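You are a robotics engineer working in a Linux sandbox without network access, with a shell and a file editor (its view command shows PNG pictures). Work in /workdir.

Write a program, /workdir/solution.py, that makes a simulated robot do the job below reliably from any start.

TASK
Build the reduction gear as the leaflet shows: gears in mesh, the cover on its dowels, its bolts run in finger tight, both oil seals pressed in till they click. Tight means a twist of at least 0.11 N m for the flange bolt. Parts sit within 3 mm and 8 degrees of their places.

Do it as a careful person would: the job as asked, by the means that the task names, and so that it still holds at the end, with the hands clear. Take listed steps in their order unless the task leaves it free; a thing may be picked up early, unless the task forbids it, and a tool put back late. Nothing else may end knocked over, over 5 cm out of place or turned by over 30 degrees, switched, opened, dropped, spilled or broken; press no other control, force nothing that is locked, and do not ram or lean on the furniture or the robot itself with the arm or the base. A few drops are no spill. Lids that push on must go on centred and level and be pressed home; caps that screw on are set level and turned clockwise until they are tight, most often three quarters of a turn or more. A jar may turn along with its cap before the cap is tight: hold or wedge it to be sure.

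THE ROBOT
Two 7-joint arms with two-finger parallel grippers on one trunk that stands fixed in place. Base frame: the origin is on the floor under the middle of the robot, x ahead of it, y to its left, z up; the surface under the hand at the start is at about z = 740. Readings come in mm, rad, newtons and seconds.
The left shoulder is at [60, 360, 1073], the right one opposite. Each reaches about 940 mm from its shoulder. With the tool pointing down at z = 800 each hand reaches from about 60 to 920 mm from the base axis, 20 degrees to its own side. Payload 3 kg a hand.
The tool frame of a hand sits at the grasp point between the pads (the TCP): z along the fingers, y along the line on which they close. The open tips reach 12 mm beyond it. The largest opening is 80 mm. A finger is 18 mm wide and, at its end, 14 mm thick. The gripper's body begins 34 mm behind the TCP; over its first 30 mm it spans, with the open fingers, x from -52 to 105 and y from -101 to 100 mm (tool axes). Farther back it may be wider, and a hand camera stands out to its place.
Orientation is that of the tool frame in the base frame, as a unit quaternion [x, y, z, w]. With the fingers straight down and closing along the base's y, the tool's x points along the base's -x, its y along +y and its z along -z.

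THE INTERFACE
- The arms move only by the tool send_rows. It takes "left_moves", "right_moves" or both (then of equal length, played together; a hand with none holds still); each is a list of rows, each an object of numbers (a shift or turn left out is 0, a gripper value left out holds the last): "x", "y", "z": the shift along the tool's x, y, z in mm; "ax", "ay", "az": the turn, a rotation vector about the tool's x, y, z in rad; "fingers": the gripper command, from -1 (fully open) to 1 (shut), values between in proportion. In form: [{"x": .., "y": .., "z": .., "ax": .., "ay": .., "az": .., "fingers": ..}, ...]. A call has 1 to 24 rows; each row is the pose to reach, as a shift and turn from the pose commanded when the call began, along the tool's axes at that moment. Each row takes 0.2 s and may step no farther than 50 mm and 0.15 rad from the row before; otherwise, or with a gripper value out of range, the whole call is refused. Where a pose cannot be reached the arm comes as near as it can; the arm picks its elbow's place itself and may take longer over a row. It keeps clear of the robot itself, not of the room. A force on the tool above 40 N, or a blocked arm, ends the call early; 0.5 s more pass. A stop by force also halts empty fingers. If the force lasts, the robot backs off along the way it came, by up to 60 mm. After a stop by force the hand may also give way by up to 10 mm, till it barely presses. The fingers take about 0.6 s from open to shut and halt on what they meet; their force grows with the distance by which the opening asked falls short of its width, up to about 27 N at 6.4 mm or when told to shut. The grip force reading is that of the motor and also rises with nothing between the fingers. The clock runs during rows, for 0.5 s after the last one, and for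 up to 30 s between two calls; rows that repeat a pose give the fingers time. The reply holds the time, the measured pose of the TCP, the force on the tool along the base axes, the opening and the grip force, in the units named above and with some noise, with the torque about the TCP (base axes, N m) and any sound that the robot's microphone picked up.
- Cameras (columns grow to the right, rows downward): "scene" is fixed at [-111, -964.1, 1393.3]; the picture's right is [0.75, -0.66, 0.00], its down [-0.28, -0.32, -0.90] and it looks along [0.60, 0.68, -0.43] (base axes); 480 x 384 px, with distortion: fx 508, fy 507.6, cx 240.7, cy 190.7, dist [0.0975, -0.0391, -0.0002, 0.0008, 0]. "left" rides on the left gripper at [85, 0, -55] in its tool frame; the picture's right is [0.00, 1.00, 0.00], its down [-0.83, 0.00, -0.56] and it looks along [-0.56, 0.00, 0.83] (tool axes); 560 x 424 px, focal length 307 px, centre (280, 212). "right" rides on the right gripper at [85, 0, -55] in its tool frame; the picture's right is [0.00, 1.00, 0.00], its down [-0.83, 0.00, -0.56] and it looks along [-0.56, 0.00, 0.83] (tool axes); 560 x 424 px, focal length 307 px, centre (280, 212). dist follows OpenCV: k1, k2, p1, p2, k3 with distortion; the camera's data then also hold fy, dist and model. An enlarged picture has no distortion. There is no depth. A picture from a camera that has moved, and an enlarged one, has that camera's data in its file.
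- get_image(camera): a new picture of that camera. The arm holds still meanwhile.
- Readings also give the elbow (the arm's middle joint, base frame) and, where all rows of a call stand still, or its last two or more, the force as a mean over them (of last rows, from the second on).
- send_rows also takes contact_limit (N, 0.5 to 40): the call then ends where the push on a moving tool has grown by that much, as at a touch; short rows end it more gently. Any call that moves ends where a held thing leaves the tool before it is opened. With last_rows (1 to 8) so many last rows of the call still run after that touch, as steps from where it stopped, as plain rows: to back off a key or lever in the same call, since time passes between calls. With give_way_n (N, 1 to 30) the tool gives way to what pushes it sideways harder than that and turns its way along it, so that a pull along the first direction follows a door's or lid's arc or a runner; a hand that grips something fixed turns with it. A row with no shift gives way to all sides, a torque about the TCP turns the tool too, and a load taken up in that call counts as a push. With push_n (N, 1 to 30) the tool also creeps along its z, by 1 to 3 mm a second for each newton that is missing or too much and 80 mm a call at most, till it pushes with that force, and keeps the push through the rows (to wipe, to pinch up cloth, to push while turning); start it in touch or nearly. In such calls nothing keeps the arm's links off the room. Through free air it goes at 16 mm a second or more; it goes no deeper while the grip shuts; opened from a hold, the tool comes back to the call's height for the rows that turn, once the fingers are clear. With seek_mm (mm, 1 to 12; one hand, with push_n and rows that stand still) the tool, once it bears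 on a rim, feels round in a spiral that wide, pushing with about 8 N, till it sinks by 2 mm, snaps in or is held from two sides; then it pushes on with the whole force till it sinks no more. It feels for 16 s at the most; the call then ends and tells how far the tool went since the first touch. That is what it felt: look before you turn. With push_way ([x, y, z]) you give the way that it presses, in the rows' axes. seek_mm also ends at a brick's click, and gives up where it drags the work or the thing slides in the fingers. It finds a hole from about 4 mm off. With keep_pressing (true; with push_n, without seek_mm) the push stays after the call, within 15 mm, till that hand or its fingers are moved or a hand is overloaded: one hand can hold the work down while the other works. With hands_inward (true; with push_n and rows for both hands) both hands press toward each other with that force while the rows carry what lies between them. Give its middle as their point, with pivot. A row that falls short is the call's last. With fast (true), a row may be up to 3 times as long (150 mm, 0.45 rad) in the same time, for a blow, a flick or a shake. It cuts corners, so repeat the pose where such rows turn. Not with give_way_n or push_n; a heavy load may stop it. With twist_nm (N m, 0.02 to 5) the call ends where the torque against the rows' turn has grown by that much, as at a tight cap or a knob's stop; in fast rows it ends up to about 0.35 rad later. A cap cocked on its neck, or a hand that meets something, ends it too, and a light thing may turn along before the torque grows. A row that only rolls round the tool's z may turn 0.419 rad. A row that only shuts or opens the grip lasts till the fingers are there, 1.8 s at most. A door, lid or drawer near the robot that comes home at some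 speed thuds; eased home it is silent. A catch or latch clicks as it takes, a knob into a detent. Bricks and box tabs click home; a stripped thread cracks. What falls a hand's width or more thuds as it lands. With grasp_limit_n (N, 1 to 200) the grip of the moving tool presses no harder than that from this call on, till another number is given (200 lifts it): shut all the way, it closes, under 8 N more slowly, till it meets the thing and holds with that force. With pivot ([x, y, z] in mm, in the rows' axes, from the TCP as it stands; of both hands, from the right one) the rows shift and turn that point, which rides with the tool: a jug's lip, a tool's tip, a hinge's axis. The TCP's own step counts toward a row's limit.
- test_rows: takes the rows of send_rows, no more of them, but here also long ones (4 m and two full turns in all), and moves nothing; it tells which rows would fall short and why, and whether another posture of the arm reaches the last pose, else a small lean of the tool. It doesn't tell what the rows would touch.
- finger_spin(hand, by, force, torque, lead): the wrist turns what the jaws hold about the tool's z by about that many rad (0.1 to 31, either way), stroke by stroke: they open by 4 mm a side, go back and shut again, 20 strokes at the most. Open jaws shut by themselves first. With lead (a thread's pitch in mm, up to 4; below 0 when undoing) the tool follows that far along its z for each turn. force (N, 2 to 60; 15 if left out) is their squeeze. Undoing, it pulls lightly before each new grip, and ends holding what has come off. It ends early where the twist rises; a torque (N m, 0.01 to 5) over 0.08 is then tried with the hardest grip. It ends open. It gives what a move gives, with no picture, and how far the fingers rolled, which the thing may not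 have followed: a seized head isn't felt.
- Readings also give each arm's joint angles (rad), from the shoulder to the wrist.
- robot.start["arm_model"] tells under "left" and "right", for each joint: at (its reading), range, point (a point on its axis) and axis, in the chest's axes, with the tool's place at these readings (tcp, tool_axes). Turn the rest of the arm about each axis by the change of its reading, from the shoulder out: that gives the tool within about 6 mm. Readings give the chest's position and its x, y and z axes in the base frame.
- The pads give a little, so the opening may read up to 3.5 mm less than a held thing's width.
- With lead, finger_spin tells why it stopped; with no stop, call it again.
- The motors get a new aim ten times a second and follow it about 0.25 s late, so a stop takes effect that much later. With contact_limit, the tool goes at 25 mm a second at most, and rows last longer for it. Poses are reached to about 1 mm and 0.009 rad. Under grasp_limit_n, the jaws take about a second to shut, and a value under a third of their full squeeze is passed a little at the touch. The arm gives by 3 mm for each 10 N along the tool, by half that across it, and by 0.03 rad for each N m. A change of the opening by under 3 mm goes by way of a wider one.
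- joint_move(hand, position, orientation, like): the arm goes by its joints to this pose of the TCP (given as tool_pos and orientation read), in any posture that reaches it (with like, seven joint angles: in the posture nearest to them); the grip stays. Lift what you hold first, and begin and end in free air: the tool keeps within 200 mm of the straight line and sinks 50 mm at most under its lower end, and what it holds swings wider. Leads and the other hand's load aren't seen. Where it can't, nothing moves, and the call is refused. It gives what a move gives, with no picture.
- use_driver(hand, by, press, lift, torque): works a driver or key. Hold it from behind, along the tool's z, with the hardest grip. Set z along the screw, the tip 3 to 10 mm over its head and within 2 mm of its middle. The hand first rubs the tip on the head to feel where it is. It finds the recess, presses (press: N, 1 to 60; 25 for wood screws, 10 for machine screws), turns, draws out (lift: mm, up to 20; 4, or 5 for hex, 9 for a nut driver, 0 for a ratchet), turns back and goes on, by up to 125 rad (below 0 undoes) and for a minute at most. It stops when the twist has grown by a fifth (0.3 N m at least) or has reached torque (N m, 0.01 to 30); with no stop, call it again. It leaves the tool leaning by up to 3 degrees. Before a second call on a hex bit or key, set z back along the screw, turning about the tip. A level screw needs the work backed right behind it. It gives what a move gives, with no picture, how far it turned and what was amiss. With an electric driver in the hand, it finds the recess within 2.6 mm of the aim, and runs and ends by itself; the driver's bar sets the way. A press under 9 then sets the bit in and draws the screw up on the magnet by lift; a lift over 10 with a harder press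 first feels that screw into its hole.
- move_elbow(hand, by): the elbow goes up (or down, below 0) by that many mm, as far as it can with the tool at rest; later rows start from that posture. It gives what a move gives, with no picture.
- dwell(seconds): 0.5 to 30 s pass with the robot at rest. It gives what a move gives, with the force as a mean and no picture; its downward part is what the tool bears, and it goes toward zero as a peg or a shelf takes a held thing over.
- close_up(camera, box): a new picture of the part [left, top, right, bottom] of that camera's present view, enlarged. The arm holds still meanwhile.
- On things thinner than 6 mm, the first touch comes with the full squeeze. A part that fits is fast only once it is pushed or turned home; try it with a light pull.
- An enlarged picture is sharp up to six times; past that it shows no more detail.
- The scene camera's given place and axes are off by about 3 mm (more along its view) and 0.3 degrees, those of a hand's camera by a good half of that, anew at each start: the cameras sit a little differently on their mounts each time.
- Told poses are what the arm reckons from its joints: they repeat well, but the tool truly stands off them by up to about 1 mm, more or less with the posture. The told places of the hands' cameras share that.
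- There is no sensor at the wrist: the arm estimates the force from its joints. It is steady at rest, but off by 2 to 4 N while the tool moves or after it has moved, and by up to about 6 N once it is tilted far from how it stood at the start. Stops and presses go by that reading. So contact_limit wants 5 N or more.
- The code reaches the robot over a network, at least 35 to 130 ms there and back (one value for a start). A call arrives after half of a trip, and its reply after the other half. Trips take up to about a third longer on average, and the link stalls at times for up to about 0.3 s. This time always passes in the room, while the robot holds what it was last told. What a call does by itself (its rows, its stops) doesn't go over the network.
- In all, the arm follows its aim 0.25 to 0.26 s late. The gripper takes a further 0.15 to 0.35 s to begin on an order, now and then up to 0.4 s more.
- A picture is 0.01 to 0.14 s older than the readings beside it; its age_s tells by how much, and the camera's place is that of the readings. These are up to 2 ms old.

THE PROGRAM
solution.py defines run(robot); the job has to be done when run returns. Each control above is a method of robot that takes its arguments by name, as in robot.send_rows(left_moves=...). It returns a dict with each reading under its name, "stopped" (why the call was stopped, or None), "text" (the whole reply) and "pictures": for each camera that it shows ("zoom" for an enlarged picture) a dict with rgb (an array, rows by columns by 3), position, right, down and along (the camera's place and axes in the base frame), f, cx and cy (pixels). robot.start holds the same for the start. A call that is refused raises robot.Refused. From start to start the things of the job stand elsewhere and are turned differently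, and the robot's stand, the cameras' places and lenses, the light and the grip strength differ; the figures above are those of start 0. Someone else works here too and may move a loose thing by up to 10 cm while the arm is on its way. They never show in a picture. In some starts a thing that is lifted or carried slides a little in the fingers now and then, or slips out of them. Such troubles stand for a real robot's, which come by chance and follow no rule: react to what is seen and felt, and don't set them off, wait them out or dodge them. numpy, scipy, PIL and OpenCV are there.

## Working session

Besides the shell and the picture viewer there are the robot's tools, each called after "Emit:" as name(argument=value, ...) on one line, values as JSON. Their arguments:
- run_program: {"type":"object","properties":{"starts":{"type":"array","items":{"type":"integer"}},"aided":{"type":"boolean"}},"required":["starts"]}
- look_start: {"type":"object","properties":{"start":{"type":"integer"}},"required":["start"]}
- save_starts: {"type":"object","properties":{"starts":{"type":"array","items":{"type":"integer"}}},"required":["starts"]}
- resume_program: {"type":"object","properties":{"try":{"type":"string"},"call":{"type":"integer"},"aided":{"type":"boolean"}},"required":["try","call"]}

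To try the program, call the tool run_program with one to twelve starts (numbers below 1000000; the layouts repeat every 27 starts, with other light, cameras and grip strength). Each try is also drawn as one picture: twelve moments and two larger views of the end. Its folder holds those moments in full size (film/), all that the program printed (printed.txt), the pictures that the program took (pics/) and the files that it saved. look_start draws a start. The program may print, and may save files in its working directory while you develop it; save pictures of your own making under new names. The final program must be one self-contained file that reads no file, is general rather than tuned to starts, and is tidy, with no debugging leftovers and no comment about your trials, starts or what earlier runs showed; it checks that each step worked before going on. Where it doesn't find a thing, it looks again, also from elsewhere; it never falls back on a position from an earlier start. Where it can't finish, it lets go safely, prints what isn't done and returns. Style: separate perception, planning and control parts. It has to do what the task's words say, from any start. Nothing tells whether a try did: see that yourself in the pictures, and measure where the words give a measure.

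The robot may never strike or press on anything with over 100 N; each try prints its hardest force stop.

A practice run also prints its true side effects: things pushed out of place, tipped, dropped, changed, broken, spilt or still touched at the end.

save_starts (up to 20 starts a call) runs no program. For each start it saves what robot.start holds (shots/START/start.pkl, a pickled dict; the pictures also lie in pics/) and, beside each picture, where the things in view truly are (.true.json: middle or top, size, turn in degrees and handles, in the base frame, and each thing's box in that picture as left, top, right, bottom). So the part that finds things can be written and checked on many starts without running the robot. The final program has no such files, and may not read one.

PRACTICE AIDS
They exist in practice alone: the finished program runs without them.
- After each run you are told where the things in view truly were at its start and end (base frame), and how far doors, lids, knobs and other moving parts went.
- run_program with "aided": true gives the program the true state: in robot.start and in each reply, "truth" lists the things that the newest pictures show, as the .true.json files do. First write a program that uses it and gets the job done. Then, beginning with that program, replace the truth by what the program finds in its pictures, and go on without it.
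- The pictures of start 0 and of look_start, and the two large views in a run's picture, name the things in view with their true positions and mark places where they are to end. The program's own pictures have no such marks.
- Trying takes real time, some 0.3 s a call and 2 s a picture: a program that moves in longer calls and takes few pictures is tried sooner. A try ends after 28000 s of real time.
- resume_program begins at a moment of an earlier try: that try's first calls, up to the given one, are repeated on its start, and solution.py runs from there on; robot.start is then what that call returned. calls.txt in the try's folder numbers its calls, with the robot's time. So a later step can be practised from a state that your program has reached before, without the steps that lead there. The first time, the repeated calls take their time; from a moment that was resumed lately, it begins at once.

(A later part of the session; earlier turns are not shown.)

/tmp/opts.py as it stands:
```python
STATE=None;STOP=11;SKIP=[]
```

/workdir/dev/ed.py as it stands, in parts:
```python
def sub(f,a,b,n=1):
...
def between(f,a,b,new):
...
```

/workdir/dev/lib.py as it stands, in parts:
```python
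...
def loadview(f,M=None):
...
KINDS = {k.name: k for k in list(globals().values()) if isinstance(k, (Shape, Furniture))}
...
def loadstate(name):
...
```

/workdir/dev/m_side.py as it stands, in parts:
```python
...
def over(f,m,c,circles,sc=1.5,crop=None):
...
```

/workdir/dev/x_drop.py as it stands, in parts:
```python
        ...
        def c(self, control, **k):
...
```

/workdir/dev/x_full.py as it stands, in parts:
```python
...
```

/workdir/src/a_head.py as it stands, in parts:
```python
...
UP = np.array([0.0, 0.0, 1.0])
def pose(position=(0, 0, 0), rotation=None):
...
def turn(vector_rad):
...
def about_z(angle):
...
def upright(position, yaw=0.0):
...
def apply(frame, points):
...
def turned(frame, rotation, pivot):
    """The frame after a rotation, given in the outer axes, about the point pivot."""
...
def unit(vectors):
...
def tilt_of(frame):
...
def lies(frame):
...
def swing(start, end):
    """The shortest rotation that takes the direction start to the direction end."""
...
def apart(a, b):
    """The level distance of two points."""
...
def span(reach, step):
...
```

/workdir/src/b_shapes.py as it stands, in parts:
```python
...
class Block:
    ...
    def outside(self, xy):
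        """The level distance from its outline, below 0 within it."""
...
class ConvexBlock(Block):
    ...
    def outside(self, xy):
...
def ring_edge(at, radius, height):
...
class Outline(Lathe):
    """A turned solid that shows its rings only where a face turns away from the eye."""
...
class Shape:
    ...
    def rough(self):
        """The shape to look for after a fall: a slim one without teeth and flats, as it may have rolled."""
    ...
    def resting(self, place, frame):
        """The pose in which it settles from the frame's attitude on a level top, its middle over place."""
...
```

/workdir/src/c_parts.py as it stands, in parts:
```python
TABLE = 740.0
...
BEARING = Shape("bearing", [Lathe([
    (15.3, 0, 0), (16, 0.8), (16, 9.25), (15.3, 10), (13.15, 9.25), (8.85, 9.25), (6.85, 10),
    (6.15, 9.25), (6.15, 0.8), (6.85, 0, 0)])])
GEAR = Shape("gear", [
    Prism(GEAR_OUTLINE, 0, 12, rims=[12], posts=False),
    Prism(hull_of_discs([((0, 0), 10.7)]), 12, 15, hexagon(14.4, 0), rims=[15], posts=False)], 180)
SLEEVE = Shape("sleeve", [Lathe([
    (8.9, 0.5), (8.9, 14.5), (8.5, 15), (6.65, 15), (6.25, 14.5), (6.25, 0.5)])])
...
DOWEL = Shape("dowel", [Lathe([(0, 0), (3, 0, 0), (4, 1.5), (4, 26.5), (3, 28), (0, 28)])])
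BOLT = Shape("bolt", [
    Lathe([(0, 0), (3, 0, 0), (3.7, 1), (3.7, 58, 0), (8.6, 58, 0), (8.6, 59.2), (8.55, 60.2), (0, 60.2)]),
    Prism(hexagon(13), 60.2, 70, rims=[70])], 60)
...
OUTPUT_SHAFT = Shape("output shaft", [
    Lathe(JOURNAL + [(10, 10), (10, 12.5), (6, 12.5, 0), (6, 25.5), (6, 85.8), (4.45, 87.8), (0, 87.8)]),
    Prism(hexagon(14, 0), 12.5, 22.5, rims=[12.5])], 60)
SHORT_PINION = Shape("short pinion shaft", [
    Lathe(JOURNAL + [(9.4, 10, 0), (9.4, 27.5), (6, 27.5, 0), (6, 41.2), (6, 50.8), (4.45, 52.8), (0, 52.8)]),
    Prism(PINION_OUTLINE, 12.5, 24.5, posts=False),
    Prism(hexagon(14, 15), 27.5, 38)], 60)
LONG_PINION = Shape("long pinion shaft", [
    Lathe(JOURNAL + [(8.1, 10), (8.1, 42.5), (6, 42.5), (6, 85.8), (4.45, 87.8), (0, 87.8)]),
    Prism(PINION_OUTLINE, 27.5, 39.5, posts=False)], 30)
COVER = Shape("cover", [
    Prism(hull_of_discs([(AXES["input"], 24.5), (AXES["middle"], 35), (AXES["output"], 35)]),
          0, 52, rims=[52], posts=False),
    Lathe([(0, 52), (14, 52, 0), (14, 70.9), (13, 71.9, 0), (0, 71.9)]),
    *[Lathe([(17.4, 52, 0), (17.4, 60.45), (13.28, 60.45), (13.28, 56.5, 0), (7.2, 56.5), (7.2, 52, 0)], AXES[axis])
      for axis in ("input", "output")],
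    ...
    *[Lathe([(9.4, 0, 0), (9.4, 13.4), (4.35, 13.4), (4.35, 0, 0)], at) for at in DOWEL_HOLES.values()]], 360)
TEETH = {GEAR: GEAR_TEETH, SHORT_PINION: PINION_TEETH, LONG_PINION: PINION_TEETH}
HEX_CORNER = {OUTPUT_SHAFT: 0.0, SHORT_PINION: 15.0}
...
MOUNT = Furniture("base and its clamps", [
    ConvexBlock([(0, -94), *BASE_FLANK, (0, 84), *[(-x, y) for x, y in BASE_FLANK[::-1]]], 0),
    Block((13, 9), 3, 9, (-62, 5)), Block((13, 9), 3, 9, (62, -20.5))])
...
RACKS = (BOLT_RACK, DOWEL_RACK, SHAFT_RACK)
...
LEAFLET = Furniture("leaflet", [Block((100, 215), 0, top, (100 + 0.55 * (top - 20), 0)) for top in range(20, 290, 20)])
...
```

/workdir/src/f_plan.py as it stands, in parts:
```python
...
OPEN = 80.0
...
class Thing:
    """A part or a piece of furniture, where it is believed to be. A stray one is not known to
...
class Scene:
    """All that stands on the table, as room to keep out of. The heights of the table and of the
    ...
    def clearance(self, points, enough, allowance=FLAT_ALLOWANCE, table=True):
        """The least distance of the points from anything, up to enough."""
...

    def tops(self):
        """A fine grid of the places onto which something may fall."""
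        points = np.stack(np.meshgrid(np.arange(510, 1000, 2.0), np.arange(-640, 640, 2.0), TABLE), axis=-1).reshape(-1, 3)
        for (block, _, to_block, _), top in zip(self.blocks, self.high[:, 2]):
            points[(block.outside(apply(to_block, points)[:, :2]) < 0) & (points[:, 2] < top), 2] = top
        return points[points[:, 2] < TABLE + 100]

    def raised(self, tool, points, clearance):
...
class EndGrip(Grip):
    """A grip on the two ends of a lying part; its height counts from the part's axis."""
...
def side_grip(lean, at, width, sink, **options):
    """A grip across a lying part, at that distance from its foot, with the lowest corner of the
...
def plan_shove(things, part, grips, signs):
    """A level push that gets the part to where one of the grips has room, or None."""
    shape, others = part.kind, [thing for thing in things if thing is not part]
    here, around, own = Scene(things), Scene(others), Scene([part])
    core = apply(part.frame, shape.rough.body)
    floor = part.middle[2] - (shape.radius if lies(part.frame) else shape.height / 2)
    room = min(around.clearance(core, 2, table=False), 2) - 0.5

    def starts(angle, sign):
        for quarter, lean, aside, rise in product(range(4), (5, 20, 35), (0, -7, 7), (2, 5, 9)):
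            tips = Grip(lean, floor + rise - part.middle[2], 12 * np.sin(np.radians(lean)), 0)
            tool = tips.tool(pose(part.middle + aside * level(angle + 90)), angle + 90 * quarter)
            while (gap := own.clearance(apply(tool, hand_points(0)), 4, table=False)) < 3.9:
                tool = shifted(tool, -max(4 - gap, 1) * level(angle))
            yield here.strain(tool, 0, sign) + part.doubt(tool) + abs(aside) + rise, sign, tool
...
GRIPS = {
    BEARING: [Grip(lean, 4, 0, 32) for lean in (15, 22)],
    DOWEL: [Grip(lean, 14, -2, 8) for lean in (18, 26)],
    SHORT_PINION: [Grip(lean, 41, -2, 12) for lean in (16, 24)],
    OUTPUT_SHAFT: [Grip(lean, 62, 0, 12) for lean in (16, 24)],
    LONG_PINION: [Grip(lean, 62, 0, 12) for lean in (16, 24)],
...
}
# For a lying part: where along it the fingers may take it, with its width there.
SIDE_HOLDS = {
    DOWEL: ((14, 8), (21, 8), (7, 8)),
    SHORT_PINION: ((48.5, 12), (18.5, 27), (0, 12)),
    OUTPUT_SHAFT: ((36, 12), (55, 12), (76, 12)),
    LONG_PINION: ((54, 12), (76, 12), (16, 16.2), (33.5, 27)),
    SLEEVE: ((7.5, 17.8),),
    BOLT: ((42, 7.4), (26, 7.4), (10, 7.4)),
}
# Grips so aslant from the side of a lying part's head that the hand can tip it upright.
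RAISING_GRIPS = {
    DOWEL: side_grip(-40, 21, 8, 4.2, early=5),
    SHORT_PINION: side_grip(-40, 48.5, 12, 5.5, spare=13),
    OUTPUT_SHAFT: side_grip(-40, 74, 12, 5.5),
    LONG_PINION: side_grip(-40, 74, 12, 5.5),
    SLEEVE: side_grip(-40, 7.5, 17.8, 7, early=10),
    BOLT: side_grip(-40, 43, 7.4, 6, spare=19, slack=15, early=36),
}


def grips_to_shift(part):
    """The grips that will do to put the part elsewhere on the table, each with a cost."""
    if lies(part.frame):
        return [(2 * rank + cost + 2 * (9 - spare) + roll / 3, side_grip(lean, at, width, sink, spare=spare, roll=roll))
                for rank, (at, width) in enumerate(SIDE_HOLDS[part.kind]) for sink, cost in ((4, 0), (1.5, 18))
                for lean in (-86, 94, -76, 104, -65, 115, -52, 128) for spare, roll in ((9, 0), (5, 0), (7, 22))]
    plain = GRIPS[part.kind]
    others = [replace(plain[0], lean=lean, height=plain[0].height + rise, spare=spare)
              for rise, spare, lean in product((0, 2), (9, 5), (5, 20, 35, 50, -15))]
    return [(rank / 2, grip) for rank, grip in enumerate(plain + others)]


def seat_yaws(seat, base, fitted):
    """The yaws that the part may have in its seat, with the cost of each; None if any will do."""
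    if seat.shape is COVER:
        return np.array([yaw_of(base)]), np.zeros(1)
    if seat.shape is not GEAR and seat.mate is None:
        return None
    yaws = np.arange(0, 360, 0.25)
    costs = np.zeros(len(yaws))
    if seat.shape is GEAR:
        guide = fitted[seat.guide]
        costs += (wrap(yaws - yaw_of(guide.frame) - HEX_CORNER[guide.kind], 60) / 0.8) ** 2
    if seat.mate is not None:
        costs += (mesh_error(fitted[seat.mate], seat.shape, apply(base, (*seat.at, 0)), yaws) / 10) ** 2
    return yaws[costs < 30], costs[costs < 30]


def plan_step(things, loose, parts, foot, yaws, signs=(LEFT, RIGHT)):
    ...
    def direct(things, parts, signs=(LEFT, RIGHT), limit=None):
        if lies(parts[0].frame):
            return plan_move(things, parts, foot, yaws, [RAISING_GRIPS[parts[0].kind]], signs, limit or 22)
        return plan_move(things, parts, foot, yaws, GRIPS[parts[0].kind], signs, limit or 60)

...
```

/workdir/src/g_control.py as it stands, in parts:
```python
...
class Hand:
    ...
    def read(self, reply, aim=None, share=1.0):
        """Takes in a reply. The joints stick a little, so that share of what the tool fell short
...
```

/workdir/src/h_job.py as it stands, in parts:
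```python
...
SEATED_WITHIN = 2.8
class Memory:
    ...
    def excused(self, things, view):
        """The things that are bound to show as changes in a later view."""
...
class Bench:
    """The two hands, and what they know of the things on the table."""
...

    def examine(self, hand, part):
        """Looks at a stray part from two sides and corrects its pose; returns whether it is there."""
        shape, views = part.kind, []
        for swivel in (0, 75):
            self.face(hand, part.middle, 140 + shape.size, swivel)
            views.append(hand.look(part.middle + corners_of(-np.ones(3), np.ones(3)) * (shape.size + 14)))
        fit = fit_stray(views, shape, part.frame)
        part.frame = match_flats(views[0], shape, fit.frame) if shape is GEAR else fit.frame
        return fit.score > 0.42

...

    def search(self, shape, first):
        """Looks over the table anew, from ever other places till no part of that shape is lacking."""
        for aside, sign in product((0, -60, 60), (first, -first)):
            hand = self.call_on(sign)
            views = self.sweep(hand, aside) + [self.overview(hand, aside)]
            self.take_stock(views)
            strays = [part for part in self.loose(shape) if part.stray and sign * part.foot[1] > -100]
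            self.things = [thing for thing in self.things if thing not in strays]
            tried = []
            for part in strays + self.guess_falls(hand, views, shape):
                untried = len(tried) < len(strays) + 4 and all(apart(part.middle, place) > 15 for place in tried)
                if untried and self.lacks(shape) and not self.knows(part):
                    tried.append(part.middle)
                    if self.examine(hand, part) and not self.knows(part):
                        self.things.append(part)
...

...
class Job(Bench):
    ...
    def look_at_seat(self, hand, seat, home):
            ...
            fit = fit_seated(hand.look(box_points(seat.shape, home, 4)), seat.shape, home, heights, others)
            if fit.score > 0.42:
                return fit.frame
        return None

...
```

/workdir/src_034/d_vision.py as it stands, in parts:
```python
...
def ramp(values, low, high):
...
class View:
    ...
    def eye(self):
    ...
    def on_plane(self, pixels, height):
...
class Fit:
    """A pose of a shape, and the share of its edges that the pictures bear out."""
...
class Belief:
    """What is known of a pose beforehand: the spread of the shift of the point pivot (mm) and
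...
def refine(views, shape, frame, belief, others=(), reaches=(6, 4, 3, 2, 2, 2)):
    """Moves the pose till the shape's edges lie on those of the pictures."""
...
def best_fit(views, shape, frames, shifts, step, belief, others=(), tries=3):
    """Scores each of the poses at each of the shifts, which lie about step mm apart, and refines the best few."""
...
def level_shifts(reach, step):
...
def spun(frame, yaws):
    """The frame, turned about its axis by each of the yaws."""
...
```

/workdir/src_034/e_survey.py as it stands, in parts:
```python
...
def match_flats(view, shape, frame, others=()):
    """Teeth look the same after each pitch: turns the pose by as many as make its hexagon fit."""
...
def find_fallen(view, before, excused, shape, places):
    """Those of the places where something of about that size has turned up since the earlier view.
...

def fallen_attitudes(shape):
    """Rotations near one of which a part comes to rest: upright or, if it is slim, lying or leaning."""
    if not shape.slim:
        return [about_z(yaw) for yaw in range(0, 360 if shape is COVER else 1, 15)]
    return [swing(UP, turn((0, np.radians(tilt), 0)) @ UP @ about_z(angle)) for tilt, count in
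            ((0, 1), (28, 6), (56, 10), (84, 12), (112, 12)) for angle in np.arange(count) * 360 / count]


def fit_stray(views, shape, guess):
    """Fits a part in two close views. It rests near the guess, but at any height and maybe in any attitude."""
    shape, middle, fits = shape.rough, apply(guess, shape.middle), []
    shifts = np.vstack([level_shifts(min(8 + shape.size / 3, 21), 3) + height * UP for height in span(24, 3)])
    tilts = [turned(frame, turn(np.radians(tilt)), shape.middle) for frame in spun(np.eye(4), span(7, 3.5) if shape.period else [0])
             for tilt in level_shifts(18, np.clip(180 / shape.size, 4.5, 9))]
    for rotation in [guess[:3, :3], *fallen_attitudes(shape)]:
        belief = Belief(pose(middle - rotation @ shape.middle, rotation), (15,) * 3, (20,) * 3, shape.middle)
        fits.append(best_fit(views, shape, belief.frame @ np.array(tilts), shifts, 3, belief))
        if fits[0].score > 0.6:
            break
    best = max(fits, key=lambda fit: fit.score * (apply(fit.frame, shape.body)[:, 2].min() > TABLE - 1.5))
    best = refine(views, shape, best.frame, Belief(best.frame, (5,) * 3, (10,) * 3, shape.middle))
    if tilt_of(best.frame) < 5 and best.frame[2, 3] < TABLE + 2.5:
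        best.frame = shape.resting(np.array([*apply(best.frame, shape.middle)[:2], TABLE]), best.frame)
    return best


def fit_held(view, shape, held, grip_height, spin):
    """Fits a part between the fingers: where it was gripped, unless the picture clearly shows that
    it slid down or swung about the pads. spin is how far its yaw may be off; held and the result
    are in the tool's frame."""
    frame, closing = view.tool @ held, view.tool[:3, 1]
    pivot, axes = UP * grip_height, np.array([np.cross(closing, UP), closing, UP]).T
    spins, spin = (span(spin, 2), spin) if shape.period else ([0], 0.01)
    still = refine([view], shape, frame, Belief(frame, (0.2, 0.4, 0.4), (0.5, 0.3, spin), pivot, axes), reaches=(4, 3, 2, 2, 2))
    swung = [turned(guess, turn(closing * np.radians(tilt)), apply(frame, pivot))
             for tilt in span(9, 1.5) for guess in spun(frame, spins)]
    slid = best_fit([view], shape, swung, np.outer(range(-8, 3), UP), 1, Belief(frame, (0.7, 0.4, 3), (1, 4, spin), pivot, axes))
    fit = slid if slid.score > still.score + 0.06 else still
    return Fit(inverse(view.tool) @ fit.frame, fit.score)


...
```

```bash
cd /workdir; python - <<'E'
exec(open('dev/ed.py').read())
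between('e_survey.py','def fallen_attitudes','def fit_held','''def fallen_attitudes(shape):
    """Rotations near one of which a part comes to rest: upright, leaning or lying."""
    if shape is COVER:
        return [about_z(yaw) for yaw in range(0, 360, 15)]
    counts = {0: 1, 28: 6, 56: 10, 84: 12, 112: 12 * (shape.slim and shape not in REVERSIBLE)}
    return [swing(UP, turn((0, np.radians(tilt), 0)) @ UP @ about_z(angle))
            for tilt, count in counts.items() for angle in np.linspace(0, 360, count, endpoint=False)]


def fit_stray(views, shape, guess, credit):
    """Fits a part in two close views. It rests near the guess, but at any height and maybe in any
    attitude; credit tells of a pose how well the part could rest in it, from 0 to 1."""
    middle, fits = apply(guess, shape.middle), []
    shifts = np.vstack([level_shifts(min(8 + shape.size / 3, 21), 3) + height * UP for height in span(24, 3)])
    yaws = span(7, 3.5) if shape.rough.period else [0]
    tilts = np.array([turned(frame, turn(np.radians(tilt)), shape.middle) for frame in spun(np.eye(4), yaws)
                      for tilt in level_shifts(18, np.clip(180 / shape.size, 4.5, 9))])

    def polished(frame):
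        frame = refine(views, shape.rough, frame, Belief(frame, (5,) * 3, (10,) * 3, shape.middle)).frame
        rolls = spun(frame, range(0, int(shape.period), 6)) if shape.slim and shape.period else [frame]
        fit = max((refine(views, shape, roll, Belief(roll, (0.5,) * 3, (1,) * 3, shape.middle), reaches=(3, 2, 2))
                   for roll in rolls), key=lambda fit: fit.score)
        return Fit(fit.frame, fit.score * credit(fit.frame))

    for rotation in [guess[:3, :3], *fallen_attitudes(shape)]:
        belief = Belief(pose(middle - rotation @ shape.middle, rotation), (15,) * 3, (20,) * 3, shape.middle)
        fit = best_fit(views, shape.rough, belief.frame @ tilts, shifts, 3, belief)
        fits.append(Fit(fit.frame, fit.score * credit(fit.frame)))
        if fits[0].score > 0.6:
            break
    fits.sort(key=lambda fit: -fit.score)
    best = max((polished(fit.frame) for fit in fits[:4] if fit.score > fits[0].score - 0.12), key=lambda fit: fit.score)
    if shape in REVERSIBLE and best.frame[:3, 2] @ (guess[:3, 2] - (0.5, 0, 0)) < 0:
        best.frame = best.frame @ pose(shape.height * UP, turn((np.pi, 0, 0)))
    return best


def settle(views, shape, frame, floor):
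    """Pictures tell heights less well than places: a part that about rests on a level top at the
    height floor is taken to do so."""
    rest = shape.resting(np.array([*apply(frame, shape.middle)[:2], floor]), frame)
    if np.linalg.norm(apply(rest, shape.skin) - apply(frame, shape.skin), axis=1).max() > 5:
        return frame
    belief = Belief(rest, (3, 3, 0.05), (0.05, 0.05, 5 if lies(frame) or shape.period else 0.01), shape.middle)
    return refine(views, shape, rest, belief, reaches=(4, 3, 2)).frame


''')
sub('c_parts.py','TEETH = {GEAR:','REVERSIBLE = (BEARING, DOWEL, SLEEVE)\nTEETH = {GEAR:')
sub('f_plan.py','''    def tops(self):
        """A fine grid of the places onto which something may fall."""
        points = np.stack(np.meshgrid(np.arange(510, 1000, 2.0), np.arange(-640, 640, 2.0), TABLE), axis=-1).reshape(-1, 3)
        for (block, _, to_block, _), top in zip(self.blocks, self.high[:, 2]):
            points[(block.outside(apply(to_block, points)[:, :2]) < 0) & (points[:, 2] < top), 2] = top
        return points[points[:, 2] < TABLE + 100]
''','''    def tops(self, places):
        """The places, each at the height of the table or of what stands there."""
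        points = np.array(places, float) * (1, 1, 0) + TABLE * UP
        for (block, _, to_block, _), top in zip(self.blocks, self.high[:, 2]):
            points[(block.outside(apply(to_block, points)[:, :2]) < 0) & (points[:, 2] < top), 2] = top
        return points
''')
sub('h_job.py','''    def examine(self, hand, part):
        """Looks at a stray part from two sides and corrects its pose; returns whether it is there."""
        shape, views = part.kind, []
''','''    def credit(self, part):
        """A measure of how well the part could rest in a pose: touching something, and sunk into
        nothing, unless it stands upright in a rack or a seat."""
        others = [thing for thing in self.things if thing is not part]
        scene = Scene(others)
        solid = Scene([thing for thing in others if thing.kind not in (MOUNT, *RACKS) and thing not in self.fitted.values()])

        def measure(frame):
            points = apply(frame, part.kind.skin)
            gap = scene.clearance(points, 8, 0)
            depth = -(solid.clearance(points, 1, 0) if tilt_of(frame) < 15 else gap)
            return 0.0 if part.kind is COVER and lies(frame) else 1 - 0.5 * ramp(max(gap, depth), 4, 8)

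        return measure

    def examine(self, hand, part):
        """Looks at a stray part from two sides and corrects its pose; returns whether it is there."""
        shape, views = part.kind, []
''')
between('h_job.py','        fit = fit_stray(views, shape, part.frame)','    def search','''        fit = fit_stray(views, shape, part.frame, self.credit(part))
        floor = Scene([thing for thing in self.things if thing is not part]).tops([apply(fit.frame, shape.middle)])[0, 2]
        frame = settle(views, shape, fit.frame, floor)
        part.frame = match_flats(views[0], shape, frame) if shape is GEAR and not lies(frame) else frame
        return fit.score > 0.4

    def guess_falls(self, hand, views, shape):
        """Where the views suggest that a part has fallen, the likeliest first."""
        grid = np.stack(np.meshgrid(np.arange(535, 1000, 2.0), np.arange(-600, 600, 2.0), 0), axis=-1).reshape(-1, 3)
        behind = Scene([thing for thing in self.things if thing.kind is LEAFLET]).tops(grid)[:, 2] > TABLE + 20
        places, fits = Scene(self.things).tops(grid[~behind]) + min(shape.radius, shape.height / 2) * UP, []
        for view, memory in zip(views, self.memories[hand.sign]):
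            fits += find_fallen(view, memory.view, Scene(memory.excused(self.things, view)).corners, shape, places)
        return [Thing(shape, fit.frame, stray=True) for fit in sorted(fits, key=lambda fit: -fit.score)]

''')
sub('h_job.py','''            if fit.score > 0.42:
                return fit.frame''','''            if fit.score > 0.42 and fit.frame[2, 3] > home[2, 3] - SEATED_WITHIN:
                return fit.frame''')
between('f_plan.py','# For a lying part: where','def seat_yaws','''# For a lying part: where along it the fingers may take it, with its width there.
SIDE_HOLDS = {
    DOWEL: ((14, 8), (21, 8), (7, 8)),
    SHORT_PINION: ((48.5, 12),),
    OUTPUT_SHAFT: ((36, 12), (55, 12), (76, 12)),
    LONG_PINION: ((54, 12), (76, 12), (16, 16.2)),
    SLEEVE: ((7.5, 17.8),),
    BOLT: ((42, 7.4), (26, 7.4), (10, 7.4)),
}
# Grips so aslant from the side of a lying part's head that the hand can tip it upright.
RAISING_GRIPS = {
    DOWEL: [side_grip(-40, 21, 8, 4.2, early=5)],
    SHORT_PINION: [side_grip(-51, 48.5, 12, 4.5, spare=13)],
    OUTPUT_SHAFT: [side_grip(-42, 74, 12, 5)],
    LONG_PINION: [side_grip(-47, 74, 12, 5.5)],
    SLEEVE: [side_grip(-40, 7.5, 17.8, 7, early=10)],
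    BOLT: [side_grip(-40, 43, 7.4, 6, spare=19, slack=15, early=36)],
}


def grips_to_shift(part):
    """The grips that will do to put the part elsewhere on the table, each with a cost."""
    shape = part.kind
    if lies(part.frame):
        sides = [(3 + 2 * rank + cost + 2 * (9 - spare) + roll / 3, side_grip(lean, at, width, sink, spare=spare, roll=roll))
                 for rank, (at, width) in enumerate(SIDE_HOLDS.get(shape, ())) for sink, cost in ((4, 0), (1.5, 18))
                 for lean in (-86, 94, -76, 104, -65, 115, -52, 128) for spare, roll in ((9, 0), (5, 0), (7, 22))]
        ends = [(cost + abs(ahead) + 2 * (9 - spare), EndGrip(lean, -sink, ahead + 9 * np.sin(np.radians(lean)), shape.height, spare=spare))
                for sink, cost in ((3.5, 0), (1, 14)) for lean in (5, 20, 35) for ahead in (0, 6, -6) for spare in (9, 5)]
        return sides + (ends if shape.slim and shape.height + 9 <= OPEN else [])
    plain = GRIPS[shape]
    others = [replace(plain[0], lean=lean, height=plain[0].height + rise, spare=spare)
              for rise, spare, lean in product((0, 2), (9, 5), (5, 20, 35, 50, -15))]
    return [(rank / 2, grip) for rank, grip in enumerate(plain + others)]


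''')
sub('f_plan.py','[RAISING_GRIPS[parts[0].kind]]','RAISING_GRIPS.get(parts[0].kind, ())')
sub('f_plan.py','''    core = apply(part.frame, shape.rough.body)
    floor = part.middle[2] - (shape.radius if lies(part.frame) else shape.height / 2)
''','''    core = apply(part.frame, shape.middle + 0.9 * (shape.skin - shape.middle))[::3]
    on_rim = lies(part.frame) and not shape.slim
    floor = part.middle[2] if on_rim else apply(part.frame, shape.skin)[:, 2].min()
''')
sub('f_plan.py','''    """A level push that gets the part to where one of the grips has room, or None."""''','''    """A level push that gets the part to where one of the grips has room, or None. A ring that
    stands on its rim is pushed so high that it tips over."""''')
E
grep -n "\.body\|levelled" src/*.py
cat > dev/t_stray.py <<'E'
exec(open('/workdir/dev/lib.py').read())
import time
E=pickle.load(open('/workdir/dev/strays.pkl','rb'));k,n=int(sys.argv[1]),int(sys.argv[2]);res=[]
if os.environ.get('PLAIN'): Outline.rings=lambda self,eye:[ring_edge(self.at,*c) for c in self.profile if c[0]>0]
for e in E[k::n]:
    if e['score']<float(os.environ.get('MIN',0)): continue
    shape=KINDS[e['shape']];vs=[loadview(f"/workdir/runs/{e['run']}/{e['v']}{a}.pkl") for a in ('a','')]
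    st=loadstate(e['run']+'/'+e['state']);b=Bench.__new__(Bench);b.things=[t for t in st['things'] if not (t.kind is shape and (t.stray or apart(t.middle,e['mid'])<12))];b.fitted=st['fitted']
    A=np.zeros((3,3));c=np.zeros(3)
    for v in vs:
        d=unit(v.on_plane(v.size/2,TABLE)-v.eye);P=np.eye(3)-np.outer(d,d);A+=P;c+=P@v.eye
    mid=np.linalg.solve(A,c)
    part=Thing(shape,pose(mid-shape.middle));t=time.time()
    fit=fit_stray(vs,shape,part.frame,b.credit(part));floor=Scene(b.things).tops([apply(fit.frame,shape.middle)])[0,2];f=settle(vs,shape,fit.frame,floor)
    print(e['run'][-2:],e['v'][:5],e['shape'][:5],e['score'],'-> %.2f'%fit.score,'cr %.1f'%b.credit(part)(fit.frame),apply(f,shape.middle).round(1),f[:3,2],'S' if f is not fit.frame else '','d %.0f'%np.linalg.norm(apply(f,shape.middle)-e['mid']),'%.0fs'%(time.time()-t),flush=True)
E
export OMP_NUM_THREADS=1 OPENBLAS_NUM_THREADS=1; (MIN=0.3 timeout 570 python dev/t_stray.py 0 2 > /tmp/s0.txt 2>&1 & MIN=0.3 timeout 570 python dev/t_stray.py 1 2 > /tmp/s1.txt 2>&1; wait); sort /tmp/s0.txt /tmp/s1.txt
```

```text
src/a_head.py:102:def levelled(frame):
src/h_job.py:254:        part.frame = match_flats(view, part.kind, levelled(fit.frame))
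44 v0091 beari 0.75 -> 0.76 cr 1.0 [688.2 186.4 745.1] [0. 0. 1.] S d 0 0s
44 v0095 beari 0.75 -> 0.74 cr 1.0 [688.3 186.5 745.1] [-0.  0.  1.] S d 0 0s
44 v0194 dowel 0.6 -> 0.66 cr 1.0 [669.2 -54.4 744. ] [-0.35  0.93 -0.  ] S d 2 3s
44 v0218 dowel 0.58 -> 0.28 cr 1.0 [651.1   0.7 746.2] [-0.9  -0.24 -0.36]  d 2 4s
44 v0329 short 0.39 -> 0.48 cr 1.0 [842.1 137.1 752.5] [ 0.71 -0.65 -0.25] S d 0 16s
44 v0344 short 0.51 -> 0.08 cr 0.5 [828.3 135.6 609.8] [-0.56  0.38  0.73]  d 144 13s
44 v0447 short 0.33 -> 0.28 cr 0.5 [ 931.4 -106.   854.3] [ 0.89 -0.12  0.44]  d 134 8s
44 v0501 short 0.35 -> 0.43 cr 0.5 [924.9 -98.8 899.4] [-0.9   0.12 -0.41]  d 148 3s
44 v0505 short 0.37 -> 0.20 cr 1.0 [794.1  36.  773.7] [-0.08  0.11  0.99]  d 20 13s
44 v0509 short 0.33 -> 0.12 cr 1.0 [954.8 -89.1 799.4] [-0.38  0.37  0.85]  d 52 12s
44 v0539 outpu 0.51 -> 0.51 cr 1.0 [684.3 228.5 748.3] [-0.24 -0.97 -0.05] S d 1 40s
44 v0543 outpu 0.53 -> 0.49 cr 1.0 [684.1 228.9 748.3] [-0.24 -0.97 -0.05] S d 0 42s
44 v0580 outpu 0.5 -> 0.55 cr 1.0 [700.  270.2 748.3] [-0.25 -0.97 -0.05] S d 1 41s
44 v0620 outpu 0.68 -> 0.72 cr 1.0 [789.5 -37.9 804.7] [0. 0. 1.]  d 0 1s
44 v0625 outpu 0.63 -> 0.66 cr 1.0 [789.5 -38.8 804.4] [ 0. -0.  1.]  d 0 1s
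44 v0669 sleev 0.68 -> 0.68 cr 1.0 [ 865.9 -259.5  808.5] [-0.  0.  1.] S d 0 0s
44 v0673 sleev 0.61 -> 0.61 cr 1.0 [ 865.7 -259.4  808.5] [-0.  0.  1.] S d 0 4s
45 v0169 dowel 0.73 -> 0.61 cr 1.0 [772.4  48.7 778. ] [-0.  0.  1.] S d 2 0s
45 v0229 dowel 0.32 -> 0.31 cr 1.0 [ 618.3 -208.4  756.5] [-0.17  0.99 -0.  ] S d 4 3s
45 v0235 dowel 0.7 -> 0.70 cr 1.0 [728.5 -51.5 764.6] [-0. -0.  1.] S d 1 0s
45 v0305 short 0.42 -> 0.49 cr 1.0 [829.1 -34.2 776.5] [-0.27 -0.93 -0.25] S d 0 13s
45 v0343 short 0.41 -> 0.50 cr 1.0 [829.  -34.2 776.5] [-0.27 -0.93 -0.25] S d 0 12s
45 v0406 short 0.48 -> 0.17 cr 0.9 [791.4  37.1 772.3] [0.   0.11 0.99]  d 3 13s
45 v0411 short 0.42 -> 0.13 cr 0.7 [789.6  37.6 770.3] [0.03 0.01 1.  ]  d 2 13s
45 v0511 short 0.39 -> 0.15 cr 1.0 [790.8  37.5 775.4] [-0.25  0.02  0.97]  d 21 14s
45 v0757 outpu 0.5 -> 0.59 cr 1.0 [855.4 111.7 756.1] [ 0.48 -0.86  0.17]  d 0 43s
45 v0761 outpu 0.48 -> 0.58 cr 1.0 [855.4 111.7 757.1] [ 0.48 -0.86  0.19]  d 0 38s
45 v0771 outpu 0.48 -> 0.57 cr 1.0 [843.7 109.5 758.8] [ 0.26 -0.96 -0.05] S d 1 40s
45 v0785 outpu 0.47 -> 0.50 cr 1.0 [745.5 223.2 748.4] [-0.43 -0.9  -0.05] S d 1 42s
45 v0831 sleev 0.53 -> 0.20 cr 0.5 [814.  230.7 715.4] [-0.95  0.04 -0.31]  d 65 2s
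45 v0836 sleev 0.37 -> 0.31 cr 1.0 [839.1 239.7 762.9] [-1.    0.04 -0.  ] S d 16 4s
45 v0856 sleev 0.32 -> 0.24 cr 1.0 [839.2 170.9 762.9] [-1.    0.03  0.  ] S d 28 4s
45 v0860 sleev 0.33 -> 0.32 cr 1.0 [836.3 165.8 762.9] [-1.    0.03 -0.  ] S d 17 5s
45 v0864 sleev 0.31 -> 0.18 cr 0.5 [838.8 220.  753.6] [-1.    0.04 -0.07]  d 3 4s
45 v0868 sleev 0.33 -> 0.34 cr 1.0 [785.6 187.2 748.9] [-1.    0.04  0.  ] S d 18 5s
45 v0883 sleev 0.53 -> 0.25 cr 0.5 [808.  209.1 728.9] [-0.95  0.04 -0.31]  d 62 2s
45 v0912 sleev 0.37 -> 0.19 cr 0.5 [840.5 255.5 749.8] [-1.    0.04 -0.03]  d 6 5s
45 v0916 sleev 0.33 -> 0.32 cr 1.0 [785.4 182.1 748.9] [-1.    0.03  0.  ] S d 19 5s
45 v0956 sleev 0.34 -> 0.14 cr 0.5 [838.6 236.8 747.7] [-0.99  0.04  0.12]  d 6 5s
45 v0964 sleev 0.36 -> 0.19 cr 0.5 [841.  271.8 751.2] [-1.    0.04 -0.04]  d 1 5s
45 v1016 sleev 0.38 -> 0.20 cr 0.5 [840.9 268.7 751.1] [-1.    0.04 -0.03]  d 2 4s
45 v1064 sleev 0.33 -> 0.15 cr 0.5 [836.7 185.2 748.4] [-0.99  0.04  0.14]  d 4 5s
45 v1072 sleev 0.38 -> 0.33 cr 0.9 [838.4 219.8 762.9] [-1.    0.04 -0.  ] S d 15 3s
45 v1091 sleev 0.54 -> 0.24 cr 0.5 [799.  212.4 708.7] [-0.95  0.04 -0.3 ]  d 99 3s
45 v1128 sleev 0.34 -> 0.17 cr 0.5 [802.9 253.8 744.8] [-0.97  0.04  0.24]  d 1 4s
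45 v1143 sleev 0.56 -> 0.24 cr 0.5 [801.3 221.5 702.7] [-0.95  0.04 -0.3 ]  d 100 3s
46 v0116 beari 0.73 -> 0.73 cr 1.0 [596.   18.7 745. ] [0. 0. 1.] S d 0 0s
46 v0120 beari 0.7 -> 0.71 cr 1.0 [595.9  18.7 745.1] [0. 0. 1.] S d 0 6s
46 v0197 dowel 0.72 -> 0.72 cr 1.0 [734.4 -35.4 764.3] [0. 0. 1.] S d 2 0s
46 v0246 short 0.42 -> 0.34 cr 1.0 [799.3 188.  769.6] [-0.03 -0.05  1.  ]  d 1 14s
46 v0288 short 0.44 -> 0.06 cr 0.5 [878.4  26.2 878.1] [-0.98 -0.   -0.17]  d 191 4s
46 v0330 outpu 0.37 -> 0.27 cr 1.0 [786.4 274.6 797.9] [ 0. -0.  1.] S d 14 48s
46 v0349 outpu 0.57 -> 0.38 cr 1.0 [881.3 -72.5 752.6] [-0.98  0.08  0.2 ]  d 12 45s
46 v0353 outpu 0.59 -> 0.67 cr 1.0 [869.8 -71.2 755. ] [ 0.99 -0.09 -0.12]  d 0 53s
46 v0370 outpu 0.49 -> 0.56 cr 1.0 [609.8 -45.1 748.3] [-0.59 -0.81 -0.05] S d 0 46s
46 v0410 outpu 0.62 -> 0.68 cr 1.0 [789.1 -38.7 803.4] [0. 0. 1.]  d 0 1s
46 v0415 outpu 0.58 -> 0.60 cr 1.0 [789.3 -38.1 803.4] [ 0.01 -0.    1.  ]  d 0 38s
46 v0461 sleev 0.58 -> 0.58 cr 1.0 [ 787.7 -425.5  747. ] [-0. -0.  1.] S d 1 5s
46 v0467 sleev 0.63 -> 0.63 cr 1.0 [ 787.5 -425.5  746.9] [-0. -0.  1.] S d 1 0s
54 v0172 dowel 0.7 -> 0.66 cr 1.0 [778.2  41.4 782.7] [-0.  0.  1.] S d 1 4s
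54 v0226 dowel 0.35 -> 0.36 cr 1.0 [ 683.9 -240.3  756.5] [-0.99 -0.1   0.  ] S d 14 4s
54 v0232 dowel 0.52 -> 0.51 cr 1.0 [ 718.3 -169.   744. ] [-1.    0.01 -0.  ] S d 3 5s
54 v0256 dowel 0.55 -> 0.44 cr 1.0 [ 745.7 -178.4  746.2] [ 0.28 -0.9   0.33]  d 2 4s
54 v0312 dowel 0.56 -> 0.49 cr 1.0 [653.9 -91.  744. ] [-0.9  -0.44  0.  ] S d 2 5s
54 v0426 dowel 0.49 -> 0.49 cr 1.0 [625.9 -16.3 744. ] [-0.89 -0.47  0.  ] S d 2 5s
54 v0445 dowel 0.39 -> 0.51 cr 1.0 [655.2   1.  744. ] [-0.88 -0.47  0.  ] S d 4 4s
54 v0511 short 0.37 -> 0.49 cr 1.0 [800.7  35.7 795.2] [ 0. -0.  1.] S d 1 15s
54 v0549 short 0.35 -> 0.23 cr 1.0 [921.3 -18.  804.3] [0.04 0.6  0.8 ]  d 67 14s
54 v0553 short 0.34 -> 0.57 cr 1.0 [800.7  35.8 795.2] [-0. -0.  1.] S d 18 18s
54 v0568 short 0.36 -> 0.15 cr 0.5 [861.4  43.6 872.7] [-0.96 -0.07 -0.29]  d 125 5s
55 v0148 dowel 0.66 -> 0.66 cr 1.0 [755.   41.2 777.8] [ 0. -0.  1.] S d 1 0s
55 v0204 dowel 0.36 -> 0.37 cr 1.0 [ 628.  -125.3  756.5] [-0.99 -0.12 -0.  ] S d 13 4s
55 v0210 dowel 0.54 -> 0.59 cr 1.0 [723.4 -24.8 754.3] [-0.42 -0.91  0.  ] S d 1 4s
55 v0251 dowel 0.36 -> 0.34 cr 1.0 [736.  -34.1 760.5] [-0.28  0.56  0.78]  d 11 3s
55 v0489 short 0.47 -> 0.50 cr 1.0 [830.   74.4 762.8] [ 0.51  0.82 -0.25] S d 0 17s
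55 v0493 short 0.43 -> 0.44 cr 1.0 [830.1  74.5 762.8] [ 0.52  0.82 -0.25] S d 1 15s
55 v0508 short 0.38 -> 0.47 cr 1.0 [649.9  50.  752.5] [-0.45  0.86 -0.25] S d 2 14s
55 v0524 short 0.4 -> 0.49 cr 1.0 [650.2  49.9 752.5] [-0.45  0.86 -0.25] S d 1 16s
55 v1094 outpu 0.51 -> 0.58 cr 1.0 [786.9  -9.3 777.2] [-0.09 -0.99 -0.05] S d 0 40s
55 v1098 outpu 0.52 -> 0.59 cr 1.0 [787.3  -9.1 777.2] [-0.09 -0.99 -0.05] S d 0 45s
55 v1114 outpu 0.44 -> 0.48 cr 1.0 [654.6 134.9 748.3] [-0.91 -0.42 -0.05] S d 1 45s
55 v1155 outpu 0.46 -> 0.48 cr 1.0 [700.6 179.7 748.3] [-0.69 -0.73 -0.05] S d 1 44s
55 v1210 outpu 0.66 -> 0.65 cr 1.0 [788.9 -37.2 803.8] [ 0.01 -0.01  1.  ]  d 0 1s
55 v1262 sleev 0.72 -> 0.69 cr 1.0 [ 688.8 -216.8  747.1] [-0. -0.  1.] S d 0 4s
```

```bash
cd /workdir; python - <<'E'
exec(open('dev/ed.py').read())
sub('e_survey.py','Belief(roll, (0.5,) * 3, (1,) * 3, shape.middle), reaches=(3, 2, 2))','Belief(roll, (2,) * 3, (4,) * 3, shape.middle), reaches=(4, 3, 2, 2))')
E
cat > dev/t_stray2.py <<'E'
exec(open('/workdir/dev/lib.py').read())
import time
S={(e['run'][-2:],e['v'][:5]):e for e in pickle.load(open('/workdir/dev/strays.pkl','rb'))}
T={'d':[('44','v0194'),('44','v0218'),('54','v0232'),('54','v0256'),('54','v0312'),('54','v0426'),('56','v0254'),('55','v0210'),('45','v0169'),('56','v0229'),('54','v0172')],
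 's':[('44','v0329'),('44','v0344'),('55','v0508'),('45','v0305'),('56','v0514'),('46','v0246'),('54','v0511'),('55','v0493')],
 'o':[('44','v0539'),('46','v0349'),('55','v1155'),('56','v0756'),('45','v0757')]}
if sys.argv[2]=='plain': Outline.rings=lambda self,eye:[ring_edge(self.at,*c) for c in self.profile if c[0]>0]
if len(sys.argv)>4: exec(sys.argv[4])
rng=np.random.default_rng(1)
for key in sum((T[c] for c in sys.argv[1]),[]):
    e=S[key];shape=KINDS[e['shape']];vs=[loadview(f"/workdir/runs/{e['run']}/{e['v']}{a}.pkl") for a in ('a','')]
    st=loadstate(e['run']+'/'+e['state']);b=Bench.__new__(Bench);b.things=[t for t in st['things'] if not (t.kind is shape and (t.stray or apart(t.middle,e['mid'])<12))];b.fitted=st['fitted']
    out=[];t=time.time()
    for k in range(int(sys.argv[3])):
        part=Thing(shape,pose(e['mid']+rng.uniform(-1,1,3)*(8,8,12)-shape.middle))
        fit=fit_stray(vs,shape,part.frame,b.credit(part));floor=Scene(b.things).tops([apply(fit.frame,shape.middle)])[0,2];f=settle(vs,shape,fit.frame,floor)
        c=f[:3,2]@e['axis'];c=abs(c) if shape in REVERSIBLE else c
        out.append('%.2f%s d%.0f a%.0f'%(fit.score,'S' if f is not fit.frame else ' ',np.linalg.norm(apply(f,shape.middle)-e['mid']),np.degrees(np.arccos(min(c,1)))))
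    print(*key,e['shape'][:5],' | '.join(out),'%.0fs'%((time.time()-t)/len(out)),flush=True)
E
export OMP_NUM_THREADS=1 OPENBLAS_NUM_THREADS=1; (timeout 570 python dev/t_stray2.py ds out 3 > /tmp/s0.txt 2>&1 & timeout 570 python dev/t_stray2.py ds plain 3 > /tmp/s1.txt 2>&1; wait); paste /tmp/s0.txt /tmp/s1.txt
```

```text
44 v0194 dowel 0.65S d2 a14 | 0.66S d2 a14 | 0.65S d2 a14 4s	44 v0194 dowel 0.65S d2 a14 | 0.65S d2 a14 | 0.58S d2 a14 5s
44 v0218 dowel 0.50S d2 a0 | 0.36S d3 a0 | 0.55S d0 a0 4s	44 v0218 dowel 0.59S d0 a0 | 0.47S d1 a0 | 0.58S d0 a0 5s
54 v0232 dowel 0.61S d4 a0 | 0.41  d1 a19 | 0.46S d3 a2 4s	54 v0232 dowel 0.73S d4 a0 | 0.45S d5 a4 | 0.74S d4 a0 5s
54 v0256 dowel 0.56S d2 a7 | 0.53S d1 a7 | 0.55S d2 a7 4s	54 v0256 dowel 0.55S d2 a7 | 0.53S d1 a7 | 0.55S d2 a7 6s
54 v0312 dowel 0.52S d0 a0 | 0.56S d0 a0 | 0.56S d0 a0 4s	54 v0312 dowel 0.56S d0 a0 | 0.56S d0 a0 | 0.53S d2 a0 5s
54 v0426 dowel 0.35  d6 a0 | 0.42S d3 a0 | 0.44S d2 a0 3s	54 v0426 dowel 0.50S d0 a0 | 0.46S d2 a0 | 0.52S d2 a0 5s
56 v0254 dowel 0.50S d1 a4 | 0.62S d1 a4 | 0.61S d1 a4 3s	56 v0254 dowel 0.61S d1 a4 | 0.61S d1 a4 | 0.41S d2 a4 5s
55 v0210 dowel 0.59S d1 a0 | 0.48S d2 a0 | 0.41S d2 a0 4s	55 v0210 dowel 0.58S d1 a0 | 0.57S d1 a0 | 0.48S d2 a0 5s
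45 v0169 dowel 0.77S d1 a0 | 0.77S d1 a0 | 0.63S d0 a0 3s	45 v0169 dowel 0.77S d1 a0 | 0.76S d1 a0 | 0.77S d1 a0 4s
56 v0229 dowel 0.50S d5 a1 | 0.66S d5 a0 | 0.74S d5 a0 4s	56 v0229 dowel 0.44S d4 a3 | 0.66S d5 a0 | 0.75S d5 a0 4s
54 v0172 dowel 0.69S d1 a0 | 0.67S d1 a0 | 0.61S d1 a0 1s	54 v0172 dowel 0.69S d1 a0 | 0.69S d1 a0 | 0.69S d1 a0 2s
44 v0329 short 0.48S d0 a0 | 0.48S d0 a0 | 0.48S d0 a0 18s	44 v0329 short 0.48S d0 a0 | 0.48S d0 a0 | 0.48S d0 a0 16s
44 v0344 short 0.57S d1 a0 | 0.57S d1 a0 | 0.57S d1 a0 14s	44 v0344 short 0.57S d1 a0 | 0.57S d1 a0 | 0.57S d1 a0 15s
55 v0508 short 0.50S d2 a6 | 0.50S d2 a6 | 0.50S d2 a6 15s	55 v0508 short 0.50S d2 a6 | 0.50S d2 a6 | 0.49S d2 a6 17s
45 v0305 short 0.50S d0 a3 | 0.50S d0 a3 | 0.35S d0 a3 16s	45 v0305 short 0.50S d0 a3 | 0.50S d0 a3 | 0.49S d0 a3 16s
56 v0514 short 0.46S d0 a0 | 0.46S d0 a0 | 0.46S d0 a0 16s	56 v0514 short 0.46S d0 a0 | 0.46S d0 a0 | 0.46S d0 a0 15s
46 v0246 short 0.53  d0 a0 | 0.53  d0 a0 | 0.31  d2 a6 14s	46 v0246 short 0.53  d0 a0 | 0.53  d0 a0 | 0.51  d0 a0 17s
54 v0511 short 0.55S d1 a0 | 0.31  d5 a8 | 0.53S d1 a0 16s	54 v0511 short 0.56S d1 a0 | 0.50S d1 a0 | 0.54S d1 a0 17s
55 v0493 short 0.45S d1 a8 | 0.45S d1 a8 | 0.45S d1 a8 18s	55 v0493 short 0.44S d1 a8 | 0.45S d1 a8 | 0.45S d1 a8 17s
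```

```bash
cd /workdir; ls; wc -l src/*.py; cat dev/go.sh; cat dev/build.sh
```

```text
dev
pics
runs
shots
solution.py
src
src_027
src_028
src_033
src_034
start0
   120 src/a_head.py
   262 src/b_shapes.py
    76 src/c_parts.py
   319 src/d_vision.py
   254 src/e_survey.py
   515 src/f_plan.py
   142 src/g_control.py
   591 src/h_job.py
  2279 total
#!/bin/bash
# go.sh STATE STOP [experiment]
cd /workdir; if [ "$1" = "-" ]; then S=None; else S="'/workdir/runs/$1.state'"; fi
echo "STATE=$S;STOP=$2;SKIP=[$SKIP]" > /tmp/opts.py; dev/build.sh /tmp/opts.py dev/x_full.py ${@:3}
#!/bin/bash
# build.sh [experiment.py]
cd /workdir
if [ -z "$1" ]; then cat src/[a-y]_*.py > solution.py; else cat src/[a-y]_*.py dev/hook.py "$@" > solution.py; fi
python -c "import ast;ast.parse(open('solution.py').read())" && wc -l solution.py
```

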